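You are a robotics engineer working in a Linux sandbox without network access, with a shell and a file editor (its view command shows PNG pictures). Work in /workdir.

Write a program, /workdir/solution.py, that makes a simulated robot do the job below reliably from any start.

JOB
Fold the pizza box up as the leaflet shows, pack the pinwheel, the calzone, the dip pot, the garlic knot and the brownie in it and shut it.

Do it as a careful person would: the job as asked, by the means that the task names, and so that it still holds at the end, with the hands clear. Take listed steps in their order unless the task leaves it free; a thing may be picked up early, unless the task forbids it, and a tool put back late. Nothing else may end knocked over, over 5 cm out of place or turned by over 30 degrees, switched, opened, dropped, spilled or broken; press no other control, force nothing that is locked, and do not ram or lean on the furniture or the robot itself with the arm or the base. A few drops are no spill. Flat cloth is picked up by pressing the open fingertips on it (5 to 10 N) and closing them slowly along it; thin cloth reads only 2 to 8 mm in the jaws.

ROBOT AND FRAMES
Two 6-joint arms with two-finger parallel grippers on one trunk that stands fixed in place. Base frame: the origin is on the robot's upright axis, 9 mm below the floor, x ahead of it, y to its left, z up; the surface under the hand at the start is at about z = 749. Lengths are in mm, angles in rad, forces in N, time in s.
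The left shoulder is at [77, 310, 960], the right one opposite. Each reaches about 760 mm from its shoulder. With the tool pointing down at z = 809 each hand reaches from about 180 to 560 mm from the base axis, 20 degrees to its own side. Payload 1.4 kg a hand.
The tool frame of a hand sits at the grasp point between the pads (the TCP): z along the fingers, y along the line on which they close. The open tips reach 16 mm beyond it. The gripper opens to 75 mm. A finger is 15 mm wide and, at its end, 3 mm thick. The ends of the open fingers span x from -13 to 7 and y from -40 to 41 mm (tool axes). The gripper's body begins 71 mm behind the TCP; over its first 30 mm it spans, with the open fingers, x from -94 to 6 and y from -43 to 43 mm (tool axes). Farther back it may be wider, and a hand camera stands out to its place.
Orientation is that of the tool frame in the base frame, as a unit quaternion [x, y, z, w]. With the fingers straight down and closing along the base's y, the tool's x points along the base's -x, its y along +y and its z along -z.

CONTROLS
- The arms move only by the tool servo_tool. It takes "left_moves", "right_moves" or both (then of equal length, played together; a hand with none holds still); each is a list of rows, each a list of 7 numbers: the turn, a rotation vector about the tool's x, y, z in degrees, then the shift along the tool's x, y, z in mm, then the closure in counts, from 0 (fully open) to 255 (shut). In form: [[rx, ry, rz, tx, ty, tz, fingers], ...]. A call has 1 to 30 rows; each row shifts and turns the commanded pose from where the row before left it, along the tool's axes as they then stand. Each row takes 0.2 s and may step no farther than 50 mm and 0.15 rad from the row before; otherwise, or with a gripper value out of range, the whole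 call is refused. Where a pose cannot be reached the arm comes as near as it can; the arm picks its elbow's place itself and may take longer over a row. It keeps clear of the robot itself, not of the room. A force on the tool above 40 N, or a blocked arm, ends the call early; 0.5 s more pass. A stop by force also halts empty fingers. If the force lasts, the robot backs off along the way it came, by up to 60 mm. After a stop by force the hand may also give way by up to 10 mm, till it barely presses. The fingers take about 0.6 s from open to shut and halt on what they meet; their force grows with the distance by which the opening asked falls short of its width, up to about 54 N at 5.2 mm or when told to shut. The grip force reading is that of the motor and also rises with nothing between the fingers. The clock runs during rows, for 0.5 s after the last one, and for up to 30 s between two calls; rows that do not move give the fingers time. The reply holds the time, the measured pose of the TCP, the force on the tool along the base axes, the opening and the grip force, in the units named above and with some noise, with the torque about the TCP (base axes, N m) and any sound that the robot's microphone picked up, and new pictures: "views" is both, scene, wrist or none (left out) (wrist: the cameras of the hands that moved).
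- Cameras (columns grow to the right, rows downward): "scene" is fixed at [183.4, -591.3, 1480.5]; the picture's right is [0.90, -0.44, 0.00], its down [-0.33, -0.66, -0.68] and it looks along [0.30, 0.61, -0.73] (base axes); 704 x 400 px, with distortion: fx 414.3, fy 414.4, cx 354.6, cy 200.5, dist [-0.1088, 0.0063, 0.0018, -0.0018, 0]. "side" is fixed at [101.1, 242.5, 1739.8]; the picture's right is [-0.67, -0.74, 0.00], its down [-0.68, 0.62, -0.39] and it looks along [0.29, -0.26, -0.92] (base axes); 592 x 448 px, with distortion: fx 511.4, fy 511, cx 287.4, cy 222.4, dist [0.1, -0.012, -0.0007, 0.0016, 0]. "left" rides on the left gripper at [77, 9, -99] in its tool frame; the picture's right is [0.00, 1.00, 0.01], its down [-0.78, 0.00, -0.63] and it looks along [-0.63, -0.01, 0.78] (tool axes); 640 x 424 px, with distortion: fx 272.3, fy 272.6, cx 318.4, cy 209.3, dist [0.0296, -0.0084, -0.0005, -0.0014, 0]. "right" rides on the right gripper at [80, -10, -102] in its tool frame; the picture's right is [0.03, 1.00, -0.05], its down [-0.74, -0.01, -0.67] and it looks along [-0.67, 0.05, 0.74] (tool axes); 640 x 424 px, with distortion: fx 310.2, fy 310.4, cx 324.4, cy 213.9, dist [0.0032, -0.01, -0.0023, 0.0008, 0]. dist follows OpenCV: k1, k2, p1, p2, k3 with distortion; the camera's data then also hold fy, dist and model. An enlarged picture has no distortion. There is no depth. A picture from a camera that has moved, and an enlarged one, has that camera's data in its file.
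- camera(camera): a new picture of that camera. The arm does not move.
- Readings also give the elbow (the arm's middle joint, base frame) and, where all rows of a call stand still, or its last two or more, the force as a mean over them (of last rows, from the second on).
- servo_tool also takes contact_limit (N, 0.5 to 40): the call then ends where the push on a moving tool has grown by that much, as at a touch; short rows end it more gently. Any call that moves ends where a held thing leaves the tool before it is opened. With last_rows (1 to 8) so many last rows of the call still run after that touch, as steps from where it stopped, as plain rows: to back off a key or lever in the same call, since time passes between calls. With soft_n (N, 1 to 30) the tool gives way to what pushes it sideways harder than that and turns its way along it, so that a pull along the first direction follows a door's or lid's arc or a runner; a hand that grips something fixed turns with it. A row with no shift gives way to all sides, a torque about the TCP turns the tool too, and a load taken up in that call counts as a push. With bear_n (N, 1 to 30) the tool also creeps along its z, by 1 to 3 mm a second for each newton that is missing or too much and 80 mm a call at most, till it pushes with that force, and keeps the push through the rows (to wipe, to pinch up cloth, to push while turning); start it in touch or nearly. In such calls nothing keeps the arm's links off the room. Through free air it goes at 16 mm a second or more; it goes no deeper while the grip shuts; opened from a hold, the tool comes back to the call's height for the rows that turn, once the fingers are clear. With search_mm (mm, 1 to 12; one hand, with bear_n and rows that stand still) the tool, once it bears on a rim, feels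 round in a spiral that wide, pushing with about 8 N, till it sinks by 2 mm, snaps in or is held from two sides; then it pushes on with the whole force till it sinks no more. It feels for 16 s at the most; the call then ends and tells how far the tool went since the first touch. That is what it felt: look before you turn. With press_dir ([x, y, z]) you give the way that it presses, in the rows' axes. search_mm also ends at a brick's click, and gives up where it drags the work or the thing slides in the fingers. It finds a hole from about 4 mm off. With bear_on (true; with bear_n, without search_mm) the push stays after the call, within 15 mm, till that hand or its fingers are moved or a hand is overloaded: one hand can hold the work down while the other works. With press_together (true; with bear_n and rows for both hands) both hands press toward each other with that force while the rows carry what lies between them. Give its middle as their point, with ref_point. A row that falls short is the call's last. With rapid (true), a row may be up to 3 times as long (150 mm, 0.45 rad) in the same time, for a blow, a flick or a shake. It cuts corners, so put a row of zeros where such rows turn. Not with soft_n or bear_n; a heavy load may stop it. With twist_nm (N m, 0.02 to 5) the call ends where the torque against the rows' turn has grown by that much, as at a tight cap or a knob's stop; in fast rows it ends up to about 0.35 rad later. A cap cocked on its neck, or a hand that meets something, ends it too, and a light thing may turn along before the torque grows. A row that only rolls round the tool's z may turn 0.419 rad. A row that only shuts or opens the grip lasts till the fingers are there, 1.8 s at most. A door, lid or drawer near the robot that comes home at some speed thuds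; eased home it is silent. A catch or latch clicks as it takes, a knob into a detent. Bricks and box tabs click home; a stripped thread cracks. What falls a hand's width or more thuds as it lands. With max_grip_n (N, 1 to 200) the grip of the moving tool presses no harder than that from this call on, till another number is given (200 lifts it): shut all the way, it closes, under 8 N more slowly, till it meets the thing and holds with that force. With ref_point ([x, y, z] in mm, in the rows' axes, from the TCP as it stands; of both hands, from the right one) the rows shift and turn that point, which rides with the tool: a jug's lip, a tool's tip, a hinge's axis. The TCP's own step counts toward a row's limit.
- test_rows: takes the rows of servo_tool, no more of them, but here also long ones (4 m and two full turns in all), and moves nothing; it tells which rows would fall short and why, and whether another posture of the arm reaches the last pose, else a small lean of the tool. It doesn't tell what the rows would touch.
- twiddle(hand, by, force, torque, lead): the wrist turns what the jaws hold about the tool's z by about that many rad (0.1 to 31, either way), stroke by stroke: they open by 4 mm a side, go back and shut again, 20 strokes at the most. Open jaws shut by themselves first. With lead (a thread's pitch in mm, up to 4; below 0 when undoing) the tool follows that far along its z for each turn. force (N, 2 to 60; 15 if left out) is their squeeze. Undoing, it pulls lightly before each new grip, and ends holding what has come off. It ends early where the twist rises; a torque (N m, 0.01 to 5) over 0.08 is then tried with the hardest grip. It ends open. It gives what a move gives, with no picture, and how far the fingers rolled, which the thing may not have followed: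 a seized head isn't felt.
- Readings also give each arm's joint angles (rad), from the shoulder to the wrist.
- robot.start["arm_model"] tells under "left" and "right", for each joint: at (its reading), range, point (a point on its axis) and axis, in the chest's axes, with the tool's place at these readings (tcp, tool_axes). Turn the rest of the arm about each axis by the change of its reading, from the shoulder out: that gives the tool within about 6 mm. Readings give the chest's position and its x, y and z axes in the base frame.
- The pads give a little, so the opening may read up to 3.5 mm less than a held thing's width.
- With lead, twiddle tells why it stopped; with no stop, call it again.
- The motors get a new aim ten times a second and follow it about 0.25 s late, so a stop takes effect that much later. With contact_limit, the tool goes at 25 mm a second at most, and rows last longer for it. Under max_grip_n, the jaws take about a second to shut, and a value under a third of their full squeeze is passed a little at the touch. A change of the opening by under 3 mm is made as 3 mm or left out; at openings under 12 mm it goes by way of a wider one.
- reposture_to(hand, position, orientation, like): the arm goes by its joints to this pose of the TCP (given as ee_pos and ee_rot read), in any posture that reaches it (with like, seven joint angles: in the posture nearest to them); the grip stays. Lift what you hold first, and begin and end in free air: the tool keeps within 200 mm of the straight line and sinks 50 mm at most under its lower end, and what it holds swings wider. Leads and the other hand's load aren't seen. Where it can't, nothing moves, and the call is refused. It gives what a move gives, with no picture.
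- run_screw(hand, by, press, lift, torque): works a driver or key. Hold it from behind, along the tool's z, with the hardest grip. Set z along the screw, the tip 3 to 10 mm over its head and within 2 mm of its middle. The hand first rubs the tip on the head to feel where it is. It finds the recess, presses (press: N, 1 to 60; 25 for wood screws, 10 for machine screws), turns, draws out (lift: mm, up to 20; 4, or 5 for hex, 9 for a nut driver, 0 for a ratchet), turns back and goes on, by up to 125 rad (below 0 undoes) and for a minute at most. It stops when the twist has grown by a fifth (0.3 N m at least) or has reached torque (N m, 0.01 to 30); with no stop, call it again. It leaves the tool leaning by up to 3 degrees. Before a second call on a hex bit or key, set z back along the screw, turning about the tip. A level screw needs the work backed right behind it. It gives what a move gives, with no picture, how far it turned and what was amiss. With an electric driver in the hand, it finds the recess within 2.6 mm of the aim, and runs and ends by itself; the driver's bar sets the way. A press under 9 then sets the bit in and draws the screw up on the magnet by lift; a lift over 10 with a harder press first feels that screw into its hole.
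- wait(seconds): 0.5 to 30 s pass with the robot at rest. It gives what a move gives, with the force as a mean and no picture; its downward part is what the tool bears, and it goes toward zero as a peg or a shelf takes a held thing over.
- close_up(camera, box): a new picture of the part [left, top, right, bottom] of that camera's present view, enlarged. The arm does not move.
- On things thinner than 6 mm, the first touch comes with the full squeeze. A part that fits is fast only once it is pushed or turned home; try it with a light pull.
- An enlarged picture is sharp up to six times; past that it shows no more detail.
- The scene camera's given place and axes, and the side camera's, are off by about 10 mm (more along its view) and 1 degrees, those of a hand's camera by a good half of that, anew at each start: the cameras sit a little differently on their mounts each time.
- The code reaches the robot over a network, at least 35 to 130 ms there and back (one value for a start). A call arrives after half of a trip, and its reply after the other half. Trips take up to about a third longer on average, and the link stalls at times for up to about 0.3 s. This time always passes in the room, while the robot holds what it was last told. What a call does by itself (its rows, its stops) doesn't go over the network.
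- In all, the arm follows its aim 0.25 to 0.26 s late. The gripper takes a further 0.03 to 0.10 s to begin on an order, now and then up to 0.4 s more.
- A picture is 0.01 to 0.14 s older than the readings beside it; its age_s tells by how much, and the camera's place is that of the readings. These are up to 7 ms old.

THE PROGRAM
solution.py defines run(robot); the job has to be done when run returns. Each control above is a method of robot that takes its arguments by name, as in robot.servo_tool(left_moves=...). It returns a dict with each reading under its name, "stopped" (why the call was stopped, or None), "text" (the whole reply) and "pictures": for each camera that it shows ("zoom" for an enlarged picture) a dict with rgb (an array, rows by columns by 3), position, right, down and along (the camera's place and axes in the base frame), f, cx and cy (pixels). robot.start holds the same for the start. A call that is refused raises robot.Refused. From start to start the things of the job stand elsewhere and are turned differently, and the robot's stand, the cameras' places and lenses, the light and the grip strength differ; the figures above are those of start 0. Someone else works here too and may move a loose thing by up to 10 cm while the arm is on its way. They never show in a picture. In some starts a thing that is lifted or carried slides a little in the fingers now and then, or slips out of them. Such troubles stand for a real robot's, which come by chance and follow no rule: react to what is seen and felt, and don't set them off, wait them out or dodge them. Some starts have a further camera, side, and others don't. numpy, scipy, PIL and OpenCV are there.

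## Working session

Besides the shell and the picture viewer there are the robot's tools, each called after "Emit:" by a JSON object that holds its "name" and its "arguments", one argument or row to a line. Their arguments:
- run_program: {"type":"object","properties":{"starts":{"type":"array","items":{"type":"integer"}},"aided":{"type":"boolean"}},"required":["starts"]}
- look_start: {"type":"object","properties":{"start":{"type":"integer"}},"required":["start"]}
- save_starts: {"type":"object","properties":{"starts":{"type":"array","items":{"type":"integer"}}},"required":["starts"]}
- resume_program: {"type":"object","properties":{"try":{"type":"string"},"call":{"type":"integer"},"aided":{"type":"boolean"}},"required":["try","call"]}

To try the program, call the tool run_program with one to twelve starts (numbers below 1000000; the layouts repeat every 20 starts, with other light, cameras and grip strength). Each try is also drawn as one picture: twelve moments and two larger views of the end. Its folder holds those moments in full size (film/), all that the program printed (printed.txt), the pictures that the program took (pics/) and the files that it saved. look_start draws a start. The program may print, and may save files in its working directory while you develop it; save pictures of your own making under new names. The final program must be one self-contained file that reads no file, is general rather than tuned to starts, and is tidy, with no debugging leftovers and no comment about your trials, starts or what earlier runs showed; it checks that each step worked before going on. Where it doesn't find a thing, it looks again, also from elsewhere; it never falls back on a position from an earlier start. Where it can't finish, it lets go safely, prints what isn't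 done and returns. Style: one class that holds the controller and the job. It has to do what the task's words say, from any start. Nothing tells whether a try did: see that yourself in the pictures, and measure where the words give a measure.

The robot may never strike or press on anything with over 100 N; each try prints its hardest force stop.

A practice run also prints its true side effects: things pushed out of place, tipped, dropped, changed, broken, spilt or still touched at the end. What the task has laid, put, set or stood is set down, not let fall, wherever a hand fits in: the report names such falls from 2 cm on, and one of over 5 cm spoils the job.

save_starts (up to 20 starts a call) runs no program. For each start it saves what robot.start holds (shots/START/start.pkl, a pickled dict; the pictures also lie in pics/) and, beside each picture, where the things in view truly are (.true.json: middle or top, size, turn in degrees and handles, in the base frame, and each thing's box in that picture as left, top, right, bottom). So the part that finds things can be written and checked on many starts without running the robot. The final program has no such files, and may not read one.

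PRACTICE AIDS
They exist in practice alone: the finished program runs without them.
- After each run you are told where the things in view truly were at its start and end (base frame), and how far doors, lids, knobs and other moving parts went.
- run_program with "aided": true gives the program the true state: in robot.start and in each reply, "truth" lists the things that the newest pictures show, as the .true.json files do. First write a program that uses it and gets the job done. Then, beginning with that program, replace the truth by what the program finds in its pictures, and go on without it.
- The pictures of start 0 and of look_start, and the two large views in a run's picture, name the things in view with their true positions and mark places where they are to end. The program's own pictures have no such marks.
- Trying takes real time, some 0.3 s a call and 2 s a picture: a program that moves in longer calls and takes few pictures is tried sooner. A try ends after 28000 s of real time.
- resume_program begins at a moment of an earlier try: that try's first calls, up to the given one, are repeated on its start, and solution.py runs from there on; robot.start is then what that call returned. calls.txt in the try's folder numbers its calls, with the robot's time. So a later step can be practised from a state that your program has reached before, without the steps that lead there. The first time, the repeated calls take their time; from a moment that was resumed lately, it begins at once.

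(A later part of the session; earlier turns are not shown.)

```bash
cd /workdir && grep -n "open(\|pickle\|np.load\|imwrite\|truth\|note(\|\.keep(\|\.mark(\|\.shot(" solution.py; grep -n "^class \|^def " solution.py; grep -n -i "start [0-9]\|trial\|earlier run\|debug" solution.py
```

```text
53:def mirrored(outline):
57:def symmetric(half):
98:def ring(radius, z, first=0, last=337.5, count=16):
127:def about(axis, angle):
137:def rx(degrees):
141:def ry(degrees):
145:def rz(degrees):
149:def apply(matrices, vectors):
153:def turned(vector):
157:def turn_of(matrix):
161:def unit(v):
165:def capped(vector, length):
169:def facing(heading, pitch=0.0):
174:def retreat(axes):
179:def shoulder(hand):
183:def chain(hand, q):
195:def inverse(hand, tip, axes):
210:def slack(q):
215:def overreach(hand, q, force=NONE, torque=NONE):
222:def gravity_torques(hand, q):
232:def reading_error(hand, q, errors):
242:def true_pose(hand, q, errors, lag=0.0):
252:def unpack_errors(vector):
261:def between(start, stops, step, turn):
274:def panel_frames(box):
286:def locked(box):
291:def family(name):
296:def rod(first, last, count):
311:def hand_balls(tip, axes, width):
319:def arm_balls(hand, tip, axes, width):
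330:def food_points(name, piece):
335:def food_borders(name, piece, eye):
350:def food_balls(name, piece):
360:def block_gaps(balls, block):
367:def hull_lines(outline):
377:def panel_gaps(balls, frames, name):
385:def ball_gaps(balls, others):
393:def behind_balls(eye, points, balls):
401:def mid_planes(box):
409:def covered(eye, points, turns, origins):
423:def project(view, points):
439:def sample(image, pixels, order=1):
443:def pick(image, pixels):
449:def warmth(rgb):
454:def harmonics(directions):
460:def lattice(reach, step):
466:def outlines(step):
489:def folded(box, points=EDGE_POINTS, owners=EDGE_OWNERS):
498:def stop(point, axes, contact=TIP, force=NONE, torque=NONE):
504:def act(hand, opening, *stops, step=12, rest=0, squeeze=200, firm=0):
510:def openers(routine):
515:def arc(degrees):
520:def leaning(degrees):
525:def outward(hand, pitch=0.0):
530:def pressed(hand, y, force, work):
539:def gripping(hand, point, axes):
545:def releasing(hand, point, axes):
550:def side_grip(wall):
555:def held(work):
562:def on_lid(wall, lid, along, outside=0.0, x=0.0):
567:def levelling():
577:def reaching(hand):
583:def sliding(x, force=0.0):
590:class Trouble(Exception):
594:class PizzaBoxJob:
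2140:def run(robot):
```

Emit:
{"name": "run_program", "arguments": {
  "starts": [91,94,95,96,97,98,99,100,101,102,103,104],
  "aided": false
}}

```text
start 91: the simulator could not run this start; take another

start 94: the simulator could not run this start; take another

start 95: the simulator could not run this start; take another

start 96: the simulator could not run this start; take another

start 97: the simulator could not run this start; take another

start 98: the simulator could not run this start; take another

start 99: the simulator could not run this start; take another

start 100: the simulator could not run this start; take another

start 101: the simulator could not run this start; take another

start 102: the simulator could not run this start; take another

start 103: the simulator could not run this start; take another

start 104: the simulator could not run this start; take another
```

```bash
cd /workdir; ls -la runs | tail -15; df -h /workdir /tmp; free -m; ps aux --sort=-%mem | head -8; du -sh /workdir/runs; python3 -c "
import importlib.util,time
t=time.time()
s=importlib.util.spec_from_file_location('s','/workdir/solution.py'); m=importlib.util.module_from_spec(s); s.loader.exec_module(m); print('import ok',time.time()-t)"
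```

```text
drwxr-xr-x   4 agent agent  4096 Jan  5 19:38 079_start90
drwxr-xr-x   4 agent agent  4096 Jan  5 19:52 079_start92
drwxr-xr-x   4 agent agent  4096 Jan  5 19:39 079_start93
drwxr-xr-x   4 agent agent  4096 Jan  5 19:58 080_start100
drwxr-xr-x   4 agent agent  4096 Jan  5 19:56 080_start101
drwxr-xr-x   4 agent agent  4096 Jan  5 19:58 080_start102
drwxr-xr-x   4 agent agent  4096 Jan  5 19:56 080_start103
drwxr-xr-x   4 agent agent  4096 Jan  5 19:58 080_start104
drwxr-xr-x   4 agent agent  4096 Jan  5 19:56 080_start91
drwxr-xr-x   4 agent agent  4096 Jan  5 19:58 080_start94
drwxr-xr-x   4 agent agent  4096 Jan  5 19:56 080_start95
drwxr-xr-x   4 agent agent  4096 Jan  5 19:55 080_start96
drwxr-xr-x   4 agent agent  4096 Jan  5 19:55 080_start97
drwxr-xr-x   4 agent agent  4096 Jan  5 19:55 080_start98
drwxr-xr-x   4 agent agent  4096 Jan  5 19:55 080_start99
Filesystem      Size  Used Avail Use% Mounted on
/dev/vda        252G   20G   62G  25% /
/dev/vda        252G   20G   62G  25% /
               total        used        free      shared  buff/cache   available
Mem:            3984         441        3131          13         708        3543
Swap:              0           0           0
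USER       PID %CPU %MEM    VSZ   RSS TTY      STAT START   TIME COMMAND
root         1  0.5  0.3  68352 15872 ?        S<Ll Jan04   9:23 /process_api --firecracker-init --addr 0.0.0.0:2024 --max-ws-buffer-size 32768 --block-local-connections --log-vsock-port 5002 --control-vsock-port 5001 --listen-vsock-port 2024 --tcp-readiness-only --auth-required
agent    21700  0.0  0.1   7112  4236 ?        R    20:52   0:00 ps aux --sort=-%mem
agent      450  0.0  0.0   6340  3796 ?        Ss   Jan04   0:01 bash /dev/fd/3
agent    21692  0.0  0.0   6340  3464 ?        S    20:52   0:00 bash /dev/fd/3
agent    21701  0.0  0.0   7696  3244 ?        S    20:52   0:00 head -8
agent    21693  0.0  0.0   6080  2912 ?        S    20:52   0:00 bash /dev/fd/3
18G	/workdir/runs
import ok 0.6397795677185059
```

```bash
cd /workdir && for d in runs/080_*; do echo $d $(ls $d | tr '\n' ' ') pics=$(ls $d/pics 2>/dev/null | wc -l) $(du -sh $d | cut -f1) last=$(ls -lt --time-style=full-iso $d/pics | sed -n 2p | awk '{print $7,$9}'); done; echo; for d in runs/079_*; do echo $d $(ls $d | tr '\n' ' ') pics=$(ls $d/pics 2>/dev/null | wc -l) $(du -sh $d | cut -f1) first=$(ls -ltr --time-style=full-iso $d/pics | sed -n 2p | awk '{print $7,$9}') last=$(ls -lt --time-style=full-iso $d/pics | sed -n 2p | awk '{print $7,$9}'); done; df -i /workdir; du -sh /workdir/* | sort -h | tail -8
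```

```text
runs/080_start100 pics printed.txt solution.py pics=384 83M last=00:00:00.000000000 000_left.json
runs/080_start101 pics printed.txt solution.py pics=472 108M last=00:00:00.000000000 000_left.json
runs/080_start102 pics printed.txt solution.py pics=430 96M last=00:00:00.000000000 000_left.json
runs/080_start103 pics printed.txt solution.py pics=440 97M last=00:00:00.000000000 000_left.json
runs/080_start104 pics printed.txt solution.py pics=454 98M last=00:00:00.000000000 000_left.json
runs/080_start91 pics printed.txt solution.py pics=498 111M last=00:00:00.000000000 000_left.json
runs/080_start94 pics printed.txt solution.py pics=406 84M last=00:00:00.000000000 000_left.json
runs/080_start95 pics printed.txt solution.py pics=406 83M last=00:00:00.000000000 000_left.json
runs/080_start96 pics printed.txt solution.py pics=462 100M last=00:00:00.000000000 000_left.json
runs/080_start97 pics printed.txt solution.py pics=510 118M last=00:00:00.000000000 000_left.json
runs/080_start98 pics printed.txt solution.py pics=500 106M last=00:00:00.000000000 000_left.json
runs/080_start99 pics printed.txt solution.py pics=470 105M last=00:00:00.000000000 000_left.json

runs/079_start80 calls.txt film film.png kept.pkl log.pkl notes.txt pics printed.txt solution.py pics=556 149M first=00:00:00.000000000 980_scene.png last=00:00:00.000000000 000_left.json
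runs/079_start81 calls.txt film film.png kept.pkl log.pkl notes.txt pics printed.txt solution.py pics=564 139M first=00:00:00.000000000 987_scene.png last=00:00:00.000000000 000_left.json
runs/079_start82 calls.txt film film.png kept.pkl log.pkl notes.txt pics printed.txt solution.py pics=570 150M first=00:00:00.000000000 994_scene.png last=00:00:00.000000000 000_left.json
runs/079_start84 calls.txt film film.png kept.pkl log.pkl notes.txt pics printed.txt solution.py pics=528 140M first=00:00:00.000000000 984_scene.png last=00:00:00.000000000 000_left.json
runs/079_start85 calls.txt film film.png kept.pkl log.pkl notes.txt pics printed.txt solution.py pics=556 142M first=00:00:00.000000000 987_scene.png last=00:00:00.000000000 000_left.json
runs/079_start86 calls.txt film film.png kept.pkl log.pkl notes.txt pics printed.txt solution.py pics=584 153M first=00:00:00.000000000 980_scene.png last=00:00:00.000000000 000_left.json
runs/079_start87 calls.txt film film.png kept.pkl log.pkl notes.txt pics printed.txt solution.py pics=584 144M first=00:00:00.000000000 994_zoom.png last=00:00:00.000000000 000_left.json
runs/079_start88 calls.txt film film.png kept.pkl log.pkl notes.txt pics printed.txt solution.py pics=620 160M first=00:00:00.000000000 999_zoom.png last=00:00:00.000000000 000_left.json
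runs/079_start89 calls.txt film film.png kept.pkl log.pkl notes.txt pics printed.txt solution.py pics=564 144M first=00:00:00.000000000 979_scene.png last=00:00:00.000000000 000_left.json
runs/079_start90 calls.txt film film.png kept.pkl log.pkl notes.txt pics printed.txt solution.py pics=594 150M first=00:00:00.000000000 999_right.png last=00:00:00.000000000 000_left.json
runs/079_start92 calls.txt film film.png kept.pkl log.pkl notes.txt pics printed.txt solution.py pics=710 169M first=00:00:00.000000000 966_scene.png last=00:00:00.000000000 000_left.json
runs/079_start93 calls.txt film film.png kept.pkl log.pkl notes.txt pics printed.txt solution.py pics=594 152M first=00:00:00.000000000 999_right.png last=00:00:00.000000000 000_left.json
Filesystem       Inodes  IUsed    IFree IUse% Mounted on
/dev/vda       16777216 132305 16644911    1% /
144K	/workdir/src
1.3M	/workdir/dev
1.6M	/workdir/old
1.8M	/workdir/start0
39M	/workdir/pics
188M	/workdir/shots
976M	/workdir/sets
18G	/workdir/runs
```

```bash
cd /workdir && for d in runs/080_*; do echo "== $d"; ls -la --time-style=full-iso $d | tail -n +2| awk '{print $5,$7,$9}' | tr '\n' ';'; echo; cat $d/printed.txt | tail -5; ls $d/pics | sort -n | tail -2 | tr '\n' ' '; echo; done; for d in runs/079_start8[0-2]; do ls $d/pics | sort -n | tail -1; cat $d/printed.txt; done
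```

```text
== runs/080_start100
4096 19:58:15.357844768 .;12288 19:58:15.865844786 ..;69632 20:51:47.341998795 .link;20480 20:51:22.819387856 pics;0 19:58:15.262665579 printed.txt;118984 19:58:14.892220431 solution.py;
1279_scene.json 1279_scene.png 
== runs/080_start101
4096 19:56:46.533841521 .;12288 19:58:15.865844786 ..;69632 20:51:53.429962386 .link;20480 20:51:05.627888791 pics;0 19:56:46.489047921 printed.txt;118984 19:56:46.095300694 solution.py;
1320_zoom.json 1320_zoom.png 
== runs/080_start102
4096 19:58:13.101844685 .;12288 19:58:15.865844786 ..;69632 20:51:52.375101175 .link;20480 20:50:47.340581111 pics;0 19:58:12.953045977 printed.txt;118984 19:58:12.640960436 solution.py;
1248_zoom.json 1248_zoom.png 
== runs/080_start103
4096 19:56:46.805841531 .;12288 19:58:15.865844786 ..;69632 20:51:54.672109708 .link;20480 20:51:13.364020160 pics;0 19:56:46.773841530 printed.txt;118984 19:56:46.455276773 solution.py;
1258_scene.json 1258_scene.png 
== runs/080_start104
4096 19:58:16.057844793 .;12288 19:58:15.865844786 ..;69632 20:51:53.637130039 .link;20480 20:51:44.287200047 pics;0 19:58:16.021961914 printed.txt;118984 19:58:15.700777073 solution.py;
1278_zoom.json 1278_zoom.png 
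== runs/080_start91
4096 19:56:43.261841402 .;12288 19:58:15.865844786 ..;69632 20:51:53.848910727 .link;20480 20:51:27.553377634 pics;0 19:56:43.225461125 printed.txt;118984 19:56:42.855280087 solution.py;
1376_zoom.json 1376_zoom.png 
== runs/080_start94
4096 19:58:16.233844800 .;12288 19:58:15.865844786 ..;69632 20:51:51.664290087 .link;20480 20:51:16.809035114 pics;0 19:58:16.222057442 printed.txt;118984 19:58:15.869378913 solution.py;
1247_scene.json 1247_scene.png 
== runs/080_start95
4096 19:56:46.777841530 .;12288 19:58:15.865844786 ..;69632 20:51:54.376635295 .link;20480 20:51:24.625639449 pics;0 19:56:46.748126025 printed.txt;118984 19:56:46.370574508 solution.py;
1177_scene.json 1177_scene.png 
== runs/080_start96
4096 19:55:18.361838299 .;12288 19:58:15.865844786 ..;69632 20:51:54.747919993 .link;20480 20:51:54.715992295 pics;0 19:55:18.324125106 printed.txt;118984 19:55:17.946269828 solution.py;
1315_zoom.json 1315_zoom.png 
== runs/080_start97
4096 19:55:18.577838306 .;12288 19:58:15.865844786 ..;69632 20:51:53.543884375 .link;20480 20:50:58.261145100 pics;0 19:55:18.538838733 printed.txt;118984 19:55:18.193615424 solution.py;
1404_zoom.json 1404_zoom.png 
== runs/080_start98
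4096 19:55:14.461838156 .;12288 19:58:15.865844786 ..;69632 20:51:54.616361411 .link;20480 20:51:48.453910738 pics;0 19:55:14.266822838 printed.txt;118984 19:55:13.931158318 solution.py;
1362_zoom.json 1362_zoom.png 
== runs/080_start99
4096 19:55:18.301838296 .;12288 19:58:15.865844786 ..;69632 20:51:52.613234670 .link;20480 20:51:42.787131786 pics;0 19:55:18.267218209 printed.txt;118984 19:55:17.890652532 solution.py;
1316_zoom.json 1316_zoom.png 
1630_zoom.png
The box is folded, packed and shut.
1581_zoom.png
The box is folded, packed and shut.
1651_zoom.png
The box is folded, packed and shut.
```

```bash
cd /workdir && for d in runs/0[0-6]*_start* runs/07[0-5]_start*; do rm -rf $d/pics; done; du -sh runs; df -h /workdir; cmp solution.py runs/080_start91/solution.py && echo same
```

```text
8.6G	runs
Filesystem      Size  Used Avail Use% Mounted on
/dev/vda        252G   12G   70G  14% /
same
```

Emit:
{"name": "run_program", "arguments": {
  "starts": [105,106,107,108,109,110],
  "aided": false
}}

```text
start 105: the program ran to its end; ended at 1814 s after 1653 calls; force stops 0; side effects: none; picture: runs/081_start105/film.png
truly, at the start (base frame, mm): pizza box middle [319.0, -13.0, 743.0], turned 2.0 degrees; pinwheel middle [537.0, 182.0, 755.0], turned -94.0 degrees; pizza box inside top [319.0, -11.0, 745.0], turned 2.0 degrees; calzone middle [544.0, 102.0, 758.0], turned 160.0 degrees; dip pot middle [545.0, -138.0, 756.0], turned 140.0 degrees; garlic knot middle [526.0, -40.0, 759.0], turned 19.0 degrees; brownie middle [557.0, 39.0, 758.0], turned 166.0 degrees; pizza box left front ear middle [203.0, -145.0, 743.0], turned to -0.0 degrees (shut 90.0, open 0.0); pizza box front wall middle [324.0, -140.0, 743.0], turned to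 -0.0 degrees (shut 90.0, open 0.0); pizza box left side middle [197.0, -18.0, 743.0], turned to 0.0 degrees (shut 90.0, open 0.0); pizza box wall top middle [326.0, -169.0, 743.0], turned to -0.0 degrees (shut 90.0, open 0.0); pizza box lid flap middle [304.0, 353.0, 743.0], turned to 0.0 degrees (shut 90.0, open 0.0); pizza box inner wall middle [327.0, -197.0, 743.0], turned to 0.0 degrees (shut 90.0, open 0.0); pizza box right front ear middle [446.0, -135.0, 743.0], turned to -0.0 degrees (shut 90.0, open 0.0); pizza box right side middle [441.0, -8.0, 743.0], turned to 0.0 degrees (shut 90.0, open 0.0); pizza box left back ear middle [192.0, 109.0, 743.0], turned to 0.0 degrees (shut 90.0, open 0.0)
truly, at the end (base frame, mm): pizza box middle [368.0, -146.0, 743.0], turned 11.0 degrees; pinwheel middle [302.0, -103.0, 755.0], turned -2.0 degrees; pizza box inside top [368.0, -144.0, 745.0], turned 11.0 degrees; calzone middle [399.0, -87.0, 757.0], turned -147.0 degrees; dip pot middle [321.0, -204.0, 755.0], turned -76.0 degrees; garlic knot middle [432.0, -178.0, 758.0], turned 56.0 degrees; brownie middle [354.0, -140.0, 757.0], turned 177.0 degrees; pizza box left front ear middle [323.0, -256.0, 769.0], turned to 89.6 degrees (shut 90.0, open 0.0); pizza box wall top middle [388.0, -243.0, 795.0], turned to 85.1 degrees (shut 90.0, open 0.0); pizza box front wall middle [389.0, -246.0, 769.0], turned to 89.5 degrees (shut 90.0, open 0.0); pizza box inner wall middle [387.0, -239.0, 770.0], turned to 94.1 degrees (shut 90.0, open 0.0); pizza box lid flap middle [386.0, -234.0, 770.0], turned to 86.2 degrees (shut 90.0, open 0.0); dinner fork middle [406.0, -753.0, 714.0], turned 5.0 degrees; pizza box left side middle [274.0, -165.0, 769.0], turned to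 90.7 degrees (shut 90.0, open 0.0); pizza box left lid wing middle [277.0, -160.0, 772.0], turned to 89.7 degrees (shut 90.0, open 0.0); pizza box right front ear middle [454.0, -229.0, 769.0], turned to 89.6 degrees (shut 90.0, open 0.0)
truly, parts that move: pizza box left front ear turns from 90 (shut) to 0 (open) degrees: -0 at the start, -20.7 to 161.5 on the way, 89.6 at the end; pizza box front wall turns from 90 (shut) to 0 (open) degrees: -0 at the start, -0 to 90.6 on the way, 89.5 at the end; pizza box left side turns from 90 (shut) to 0 (open) degrees: 0 at the start, 0 to 143.7 on the way, 90.7 at the end; pizza box wall top turns from 90 (shut) to 0 (open) degrees: -0 at the start, -0 to 98.6 on the way, 85.1 at the end; pizza box lid flap turns from 90 (shut) to 0 (open) degrees: 0 at the start, -19.5 to 117.2 on the way, 86.2 at the end; pizza box inner wall turns from 90 (shut) to 0 (open) degrees: 0 at the start, 0 to 111.2 on the way, 94.1 at the end; pizza box right front ear turns from 90 (shut) to 0 (open) degrees: -0 at the start, -23.1 to 157.5 on the way, 89.6 at the end; pizza box right side turns from 90 (shut) to 0 (open) degrees: 0 at the start, 0 to 144.5 on the way, 89.7 at the end
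The box is folded, packed and shut.

start 106: the program ran to its end; ended at 1766 s after 1626 calls; force stops 2, the hardest at 40 N; side effects: none; picture: runs/081_start106/film.png
truly, at the start (base frame, mm): pizza box middle [322.0, -16.0, 748.0], turned 9.0 degrees; pinwheel middle [603.0, -59.0, 760.0], turned -176.0 degrees; pizza box inside top [322.0, -14.0, 749.0], turned 9.0 degrees; calzone middle [522.0, 191.0, 762.0], turned 177.0 degrees; dip pot middle [556.0, 117.0, 761.0], turned -125.0 degrees; garlic knot middle [558.0, 48.0, 762.0], turned -120.0 degrees; brownie middle [524.0, 278.0, 761.0], turned -74.0 degrees; pizza box left side middle [201.0, -36.0, 748.0], turned to 0.0 degrees (shut 90.0, open 0.0); pizza box front wall middle [343.0, -141.0, 748.0], turned to -0.0 degrees (shut 90.0, open 0.0); pizza box left front ear middle [222.0, -162.0, 748.0], turned to -0.0 degrees (shut 90.0, open 0.0); pizza box wall top middle [348.0, -170.0, 748.0], turned to -0.0 degrees (shut 90.0, open 0.0); pizza box inner wall middle [352.0, -198.0, 748.0], turned to 0.0 degrees (shut 90.0, open 0.0); pizza box left back ear middle [181.0, 89.0, 748.0], turned to 0.0 degrees (shut 90.0, open 0.0); pizza box back wall middle [301.0, 110.0, 748.0], turned to -0.0 degrees (shut 90.0, open 0.0); pizza box right side middle [442.0, 4.0, 748.0], turned to 0.0 degrees (shut 90.0, open 0.0); pizza box right front ear middle [463.0, -121.0, 748.0], turned to -0.0 degrees (shut 90.0, open 0.0)
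truly, at the end (base frame, mm): pizza box middle [368.0, -120.0, 748.0], turned 11.0 degrees; pinwheel middle [407.0, -55.0, 759.0], turned -113.0 degrees; pizza box inside top [367.0, -118.0, 749.0], turned 11.0 degrees; calzone middle [318.0, -74.0, 761.0], turned -171.0 degrees; dip pot middle [332.0, -172.0, 760.0], turned -151.0 degrees; garlic knot middle [421.0, -148.0, 761.0], turned -93.0 degrees; brownie middle [371.0, -112.0, 760.0], turned -64.0 degrees; pizza box left front ear middle [320.0, -229.0, 774.0], turned to 89.6 degrees (shut 90.0, open 0.0); pizza box wall top middle [386.0, -216.0, 799.0], turned to 88.4 degrees (shut 90.0, open 0.0); pizza box front wall middle [386.0, -220.0, 774.0], turned to 89.4 degrees (shut 90.0, open 0.0); pizza box inner wall middle [385.0, -213.0, 774.0], turned to 90.8 degrees (shut 90.0, open 0.0); pizza box lid flap middle [384.0, -208.0, 771.0], turned to 85.5 degrees (shut 90.0, open 0.0); pizza box left side middle [273.0, -137.0, 774.0], turned to 89.8 degrees (shut 90.0, open 0.0); pizza box right front ear middle [452.0, -204.0, 774.0], turned to 89.6 degrees (shut 90.0, open 0.0); pizza box left lid wing middle [276.0, -132.0, 775.0], turned to 89.4 degrees (shut 90.0, open 0.0)
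truly, parts that move: pizza box left side turns from 90 (shut) to 0 (open) degrees: 0 at the start, 0 to 158.8 on the way, 89.8 at the end; pizza box front wall turns from 90 (shut) to 0 (open) degrees: -0 at the start, -0.3 to 90.6 on the way, 89.4 at the end; pizza box left front ear turns from 90 (shut) to 0 (open) degrees: -0 at the start, -71.7 to 165.6 on the way, 89.6 at the end; pizza box wall top turns from 90 (shut) to 0 (open) degrees: -0 at the start, -0.1 to 98.5 on the way, 88.4 at the end; pizza box inner wall turns from 90 (shut) to 0 (open) degrees: 0 at the start, -0.1 to 103 on the way, 90.8 at the end; pizza box left back ear turns from 90 (shut) to 0 (open) degrees: 0 at the start, -71.6 to 150.2 on the way, 89.5 at the end; pizza box back wall turns from 90 (shut) to 0 (open) degrees: -0 at the start, -1.6 to 90.3 on the way, 87.6 at the end; pizza box right side turns from 90 (shut) to 0 (open) degrees: 0 at the start, 0 to 143.4 on the way, 89.6 at the end
The box is folded, packed and shut.

start 107: the program ran to its end; ended at 1753 s after 1579 calls; force stops 1, the hardest at 40 N; side effects: none; picture: runs/081_start107/film.png
truly, at the start (base frame, mm): pizza box middle [386.0, -83.0, 740.0], turned 7.0 degrees; pinwheel middle [600.0, 184.0, 751.0], turned -176.0 degrees; pizza box inside top [386.0, -82.0, 741.0], turned 7.0 degrees; calzone middle [612.0, 118.0, 755.0], turned 172.0 degrees; dip pot middle [587.0, -102.0, 753.0], turned -140.0 degrees; garlic knot middle [599.0, -35.0, 755.0], turned -100.0 degrees; brownie middle [594.0, 47.0, 754.0], turned 64.0 degrees; pizza box lid middle [355.0, 164.0, 740.0], turned to 0.0 degrees (shut 90.0, open 0.0); pizza box front wall middle [402.0, -210.0,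 740.0], turned to -0.0 degrees (shut 90.0, open 0.0); pizza box left lid wing middle [243.0, 153.0, 740.0], turned to 0.0 degrees (shut 90.0, open 0.0); pizza box wall top middle [406.0, -238.0, 740.0], turned to -0.0 degrees (shut 90.0, open 0.0); pizza box left front ear middle [281.0, -225.0, 740.0], turned to -0.0 degrees (shut 90.0, open 0.0); pizza box back wall middle [370.0, 43.0, 740.0], turned to -0.0 degrees (shut 90.0, open 0.0); pizza box inner wall middle [409.0, -267.0, 740.0], turned to 0.0 degrees (shut 90.0, open 0.0); pizza box left side middle [265.0, -99.0, 740.0], turned to 0.0 degrees (shut 90.0, open 0.0); pizza box left back ear middle [249.0, 27.0, 740.0], turned to 0.0 degrees (shut 90.0, open 0.0)
truly, at the end (base frame, mm): pizza box middle [380.0, -110.0, 740.0], turned 10.0 degrees; pinwheel middle [423.0, -46.0, 750.0], turned -61.0 degrees; pizza box inside top [380.0, -109.0, 741.0], turned 10.0 degrees; calzone middle [339.0, -166.0, 754.0], turned 159.0 degrees; dip pot middle [320.0, -64.0, 752.0], turned -16.0 degrees; garlic knot middle [446.0, -146.0, 754.0], turned -144.0 degrees; brownie middle [392.0, -119.0, 753.0], turned 40.0 degrees; dinner fork middle [393.0, -715.0, 711.0], turned -1.0 degrees
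truly, parts that move: pizza box lid turns from 90 (shut) to 0 (open) degrees: 0 at the start, -2.4 to 94.3 on the way, 94.3 at the end; pizza box front wall turns from 90 (shut) to 0 (open) degrees: -0 at the start, -0.3 to 90.5 on the way, 89.4 at the end; pizza box left lid wing turns from 90 (shut) to 0 (open) degrees: 0 at the start, 0 to 153.8 on the way, 89.3 at the end; pizza box wall top turns from 90 (shut) to 0 (open) degrees: -0 at the start, -0.1 to 98.3 on the way, 89.3 at the end; pizza box left front ear turns from 90 (shut) to 0 (open) degrees: -0 at the start, -40.5 to 165.8 on the way, 89.6 at the end; pizza box back wall turns from 90 (shut) to 0 (open) degrees: -0 at the start, -1.1 to 90.2 on the way, 87.6 at the end; pizza box inner wall turns from 90 (shut) to 0 (open) degrees: 0 at the start, -0.1 to 104.5 on the way, 89.9 at the end; pizza box left side turns from 90 (shut) to 0 (open) degrees: 0 at the start, 0 to 149.7 on the way, 89.7 at the end
The box is folded, packed and shut.

start 108: the program ran to its end; ended at 2013 s after 1810 calls; force stops 0; side effects: none; picture: runs/081_start108/film.png
truly, at the start (base frame, mm): pizza box middle [290.0, -203.0, 733.0], turned -6.0 degrees; pinwheel middle [522.0, -76.0, 745.0], turned 143.0 degrees; pizza box inside top [290.0, -202.0, 735.0], turned -6.0 degrees; calzone middle [550.0, 113.0, 748.0], turned -36.0 degrees; dip pot middle [543.0, 42.0, 746.0], turned 141.0 degrees; garlic knot middle [513.0, -22.0, 747.0], turned -26.0 degrees; brownie middle [537.0, 229.0, 747.0], turned -3.0 degrees; pizza box back wall middle [303.0, -77.0, 733.0], turned to -0.0 degrees (shut 90.0, open 0.0); pizza box right side middle [411.0, -216.0, 733.0], turned to 0.0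 degrees (shut 90.0, open 0.0); pizza box left side middle [168.0, -190.0, 733.0], turned to 0.0 degrees (shut 90.0, open 0.0); pizza box right back ear middle [424.0, -90.0, 733.0], turned to 0.0 degrees (shut 90.0, open 0.0); pizza box left back ear middle [182.0, -64.0, 733.0], turned to 0.0 degrees (shut 90.0, open 0.0); pizza box front wall middle [276.0, -330.0, 733.0], turned to -0.0 degrees (shut 90.0, open 0.0); pizza box lid middle [316.0, 45.0, 733.0], turned to 0.0 degrees (shut 90.0, open 0.0); pizza box wall top middle [273.0, -359.0, 733.0], turned to -0.0 degrees (shut 90.0, open 0.0); pizza box right front ear middle [398.0, -343.0, 733.0], turned to -0.0 degrees (shut 90.0, open 0.0)
truly, at the end (base frame, mm): pizza box middle [340.0, -161.0, 733.0], turned -3.0 degrees; pinwheel middle [290.0, -104.0, 744.0], turned -172.0 degrees; pizza box inside top [340.0, -160.0, 735.0], turned -3.0 degrees; calzone middle [390.0, -111.0, 747.0], turned -47.0 degrees; dip pot middle [291.0, -208.0, 745.0], turned 108.0 degrees; garlic knot middle [392.0, -210.0, 746.0], turned -21.0 degrees; brownie middle [340.0, -141.0, 746.0], turned -78.0 degrees; pizza box left front ear middle [268.0, -256.0, 759.0], turned to 89.6 degrees (shut 90.0, open 0.0); pizza box wall top middle [335.0, -260.0, 784.0], turned to 90.5 degrees (shut 90.0, open 0.0)
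truly, parts that move: pizza box back wall turns from 90 (shut) to 0 (open) degrees: -0 at the start, -0.8 to 90.5 on the way, 87.6 at the end; pizza box right side turns from 90 (shut) to 0 (open) degrees: 0 at the start, 0 to 149.3 on the way, 90.2 at the end; pizza box left side turns from 90 (shut) to 0 (open) degrees: 0 at the start, 0 to 144.6 on the way, 90.1 at the end; pizza box right back ear turns from 90 (shut) to 0 (open) degrees: 0 at the start, -39.3 to 155.6 on the way, 89.5 at the end; pizza box left back ear turns from 90 (shut) to 0 (open) degrees: 0 at the start, -23.3 to 157 on the way, 89.5 at the end; pizza box front wall turns from 90 (shut) to 0 (open) degrees: -0 at the start, -0 to 90.6 on the way, 89.5 at the end; pizza box lid turns from 90 (shut) to 0 (open) degrees: 0 at the start, -2.6 to 94 on the way, 94 at the end; pizza box wall top turns from 90 (shut) to 0 (open) degrees: -0 at the start, -0 to 98.4 on the way, 90.5 at the end
The box is folded, packed and shut.

start 109: the program ran to its end; ended at 1833 s after 1637 calls; force stops 0; side effects: none; picture: runs/081_start109/film.png
truly, at the start (base frame, mm): pizza box middle [328.0, -105.0, 750.0], turned -16.0 degrees; pinwheel middle [569.0, 94.0, 762.0], turned -86.0 degrees; pizza box inside top [328.0, -103.0, 751.0], turned -16.0 degrees; calzone middle [565.0, 13.0, 764.0], turned 128.0 degrees; dip pot middle [566.0, -71.0, 763.0], turned 17.0 degrees; garlic knot middle [534.0, -223.0, 765.0], turned 0.0 degrees; brownie middle [553.0, -143.0, 763.0], turned 127.0 degrees; pizza box right front ear middle [410.0, -261.0, 750.0], turned to -0.0 degrees (shut 90.0, open 0.0); pizza box front wall middle [293.0, -227.0, 750.0], turned to -0.0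 degrees (shut 90.0, open 0.0); pizza box wall top middle [285.0, -255.0, 750.0], turned to -0.0 degrees (shut 90.0, open 0.0); pizza box inner wall middle [277.0, -282.0, 750.0], turned to 0.0 degrees (shut 90.0, open 0.0); pizza box right side middle [445.0, -138.0, 750.0], turned to 0.0 degrees (shut 90.0, open 0.0); pizza box left front ear middle [175.0, -194.0, 750.0], turned to -0.0 degrees (shut 90.0, open 0.0); pizza box left side middle [210.0, -71.0, 750.0], turned to 0.0 degrees (shut 90.0, open 0.0); pizza box lid flap middle [428.0, 248.0, 750.0], turned to 0.0 degrees (shut 90.0, open 0.0); pizza box right back ear middle [480.0, -16.0, 750.0], turned to 0.0 degrees (shut 90.0, open 0.0)
truly, at the end (base frame, mm): pizza box middle [333.0, -161.0, 750.0], turned 1.0 degrees; pinwheel middle [384.0, -106.0, 761.0], turned 21.0 degrees; pizza box inside top [332.0, -160.0, 751.0], turned 1.0 degrees; calzone middle [281.0, -101.0, 763.0], turned 65.0 degrees; dip pot middle [389.0, -201.0, 762.0], turned -19.0 degrees; garlic knot middle [274.0, -218.0, 764.0], turned 153.0 degrees; brownie middle [311.0, -166.0, 762.0], turned 32.0 degrees; pizza box wall top middle [335.0, -260.0, 801.0], turned to 88.6 degrees (shut 90.0, open 0.0); pizza box left front ear middle [268.0, -262.0, 775.0], turned to 89.6 degrees (shut 90.0, open 0.0); pizza box front wall middle [335.0, -263.0, 775.0], turned to 89.5 degrees (shut 90.0, open 0.0); pizza box inner wall middle [335.0, -256.0, 776.0], turned to 91.1 degrees (shut 90.0, open 0.0); pizza box lid flap middle [335.0, -252.0, 775.0], turned to 85.3 degrees (shut 90.0, open 0.0); pizza box right front ear middle [402.0, -258.0, 776.0], turned to 89.6 degrees (shut 90.0, open 0.0); pizza box left side middle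 [236.0, -164.0, 775.0], turned to 90.8 degrees (shut 90.0, open 0.0); pizza box left lid wing middle [240.0, -160.0, 778.0], turned to 89.6 degrees (shut 90.0, open 0.0); pizza box lid middle [332.0, -154.0, 798.0], turned to 93.9 degrees (shut 90.0, open 0.0)
truly, parts that move: pizza box right front ear turns from 90 (shut) to 0 (open) degrees: -0 at the start, -70.2 to 159.2 on the way, 89.6 at the end; pizza box front wall turns from 90 (shut) to 0 (open) degrees: -0 at the start, -0 to 90.6 on the way, 89.5 at the end; pizza box wall top turns from 90 (shut) to 0 (open) degrees: -0 at the start, -0 to 97.8 on the way, 88.6 at the end; pizza box inner wall turns from 90 (shut) to 0 (open) degrees: 0 at the start, 0 to 107.2 on the way, 91.1 at the end; pizza box right side turns from 90 (shut) to 0 (open) degrees: 0 at the start, 0 to 158.5 on the way, 89.5 at the end; pizza box left front ear turns from 90 (shut) to 0 (open) degrees: -0 at the start, -46.8 to 154.2 on the way, 89.6 at the end; pizza box left side turns from 90 (shut) to 0 (open) degrees: 0 at the start, 0 to 151.3 on the way, 90.8 at the end; pizza box lid flap turns from 90 (shut) to 0 (open) degrees: 0 at the start, -20.5 to 118.1 on the way, 85.3 at the end
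The box is folded, packed and shut.

start 110: the program ran to its end; ended at 1851 s after 1722 calls; force stops 0; side effects: none; picture: runs/081_start110/film.png
truly, at the start (base frame, mm): pizza box middle [437.0, -101.0, 738.0], turned 6.0 degrees; pinwheel middle [641.0, 40.0, 749.0], turned 118.0 degrees; pizza box inside top [437.0, -99.0, 739.0], turned 6.0 degrees; calzone middle [637.0, 119.0, 751.0], turned -124.0 degrees; dip pot middle [636.0, -41.0, 751.0], turned 35.0 degrees; garlic knot middle [662.0, -129.0, 751.0], turned 130.0 degrees; brownie middle [594.0, 212.0, 750.0], turned -63.0 degrees; pizza box lid flap middle [396.0, 263.0, 738.0], turned to 0.0 degrees (shut 90.0, open 0.0); pizza box left front ear middle [330.0, -241.0, 738.0], turned to -0.0 degrees (shut 90.0, open 0.0); pizza box inner wall middle [457.0, -285.0, 738.0], turned to 0.0 degrees (shut 90.0, open 0.0); pizza box wall top middle [454.0, -256.0, 738.0], turned to -0.0 degrees (shut 90.0, open 0.0); pizza box front wall middle [451.0, -228.0, 738.0], turned to -0.0 degrees (shut 90.0, open 0.0); pizza box left side middle [315.0, -115.0, 738.0], turned to 0.0 degrees (shut 90.0, open 0.0); pizza box lid middle [409.0, 147.0, 738.0], turned to 0.0 degrees (shut 90.0, open 0.0); pizza box left lid wing middle [297.0, 138.0, 738.0], turned to 0.0 degrees (shut 90.0, open 0.0)
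truly, at the end (base frame, mm): pizza box middle [403.0, -81.0, 738.0], turned 13.0 degrees; pinwheel middle [359.0, -142.0, 749.0], turned 47.0 degrees; pizza box inside top [403.0, -79.0, 739.0], turned 13.0 degrees; calzone middle [342.0, -46.0, 751.0], turned 77.0 degrees; dip pot middle [459.0, -118.0, 750.0], turned -95.0 degrees; garlic knot middle [447.0, -10.0, 750.0], turned 144.0 degrees; brownie middle [398.0, -76.0, 749.0], turned -108.0 degrees; pizza box left front ear middle [359.0, -192.0, 763.0], turned to 89.6 degrees (shut 90.0, open 0.0); pizza box wall top middle [425.0, -177.0, 789.0], turned to 83.4 degrees (shut 90.0, open 0.0)
truly, parts that move: pizza box lid flap turns from 90 (shut) to 0 (open) degrees: 0 at the start, -18.1 to 116.8 on the way, 85.5 at the end; pizza box left front ear turns from 90 (shut) to 0 (open) degrees: -0 at the start, -39.2 to 160.8 on the way, 89.6 at the end; pizza box inner wall turns from 90 (shut) to 0 (open) degrees: 0 at the start, 0 to 107.2 on the way, 95.7 at the end; pizza box wall top turns from 90 (shut) to 0 (open) degrees: -0 at the start, -0.1 to 98.4 on the way, 83.4 at the end; pizza box front wall turns from 90 (shut) to 0 (open) degrees: -0 at the start, -0.1 to 90.6 on the way, 89.5 at the end; pizza box left side turns from 90 (shut) to 0 (open) degrees: 0 at the start, 0 to 149.4 on the way, 89.6 at the end; pizza box lid turns from 90 (shut) to 0 (open) degrees: 0 at the start, -2.6 to 94.3 on the way, 94.3 at the end; pizza box left lid wing turns from 90 (shut) to 0 (open) degrees: 0 at the start, -1.1 to 153.2 on the way, 88.8 at the end
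The box is folded, packed and shut.
```

View /workdir/runs/081_start105/film.png

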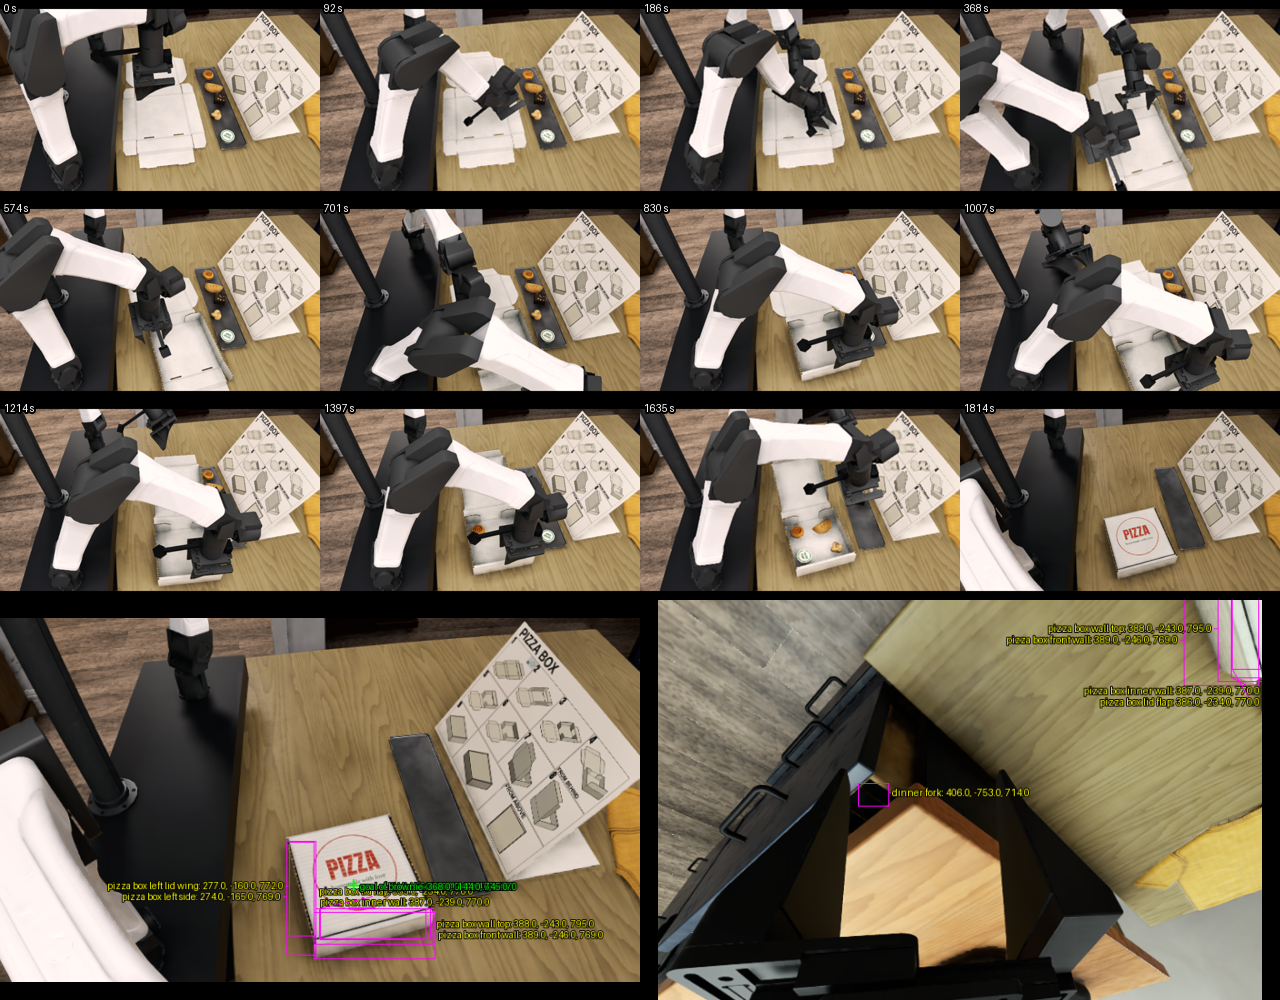

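```bash
cd /workdir; ls runs/081_start105/film; python3 -c "
from PIL import Image
print(Image.open('runs/081_start105/film.png').size)"
```

```text
00_0s.png
01_92s.png
02_186s.png
03_368s.png
04_574s.png
05_701s.png
06_830s.png
07_1007s.png
08_1214s.png
09_1397s.png
10_1635s.png
11_1814s.png
(1280, 1000)
```

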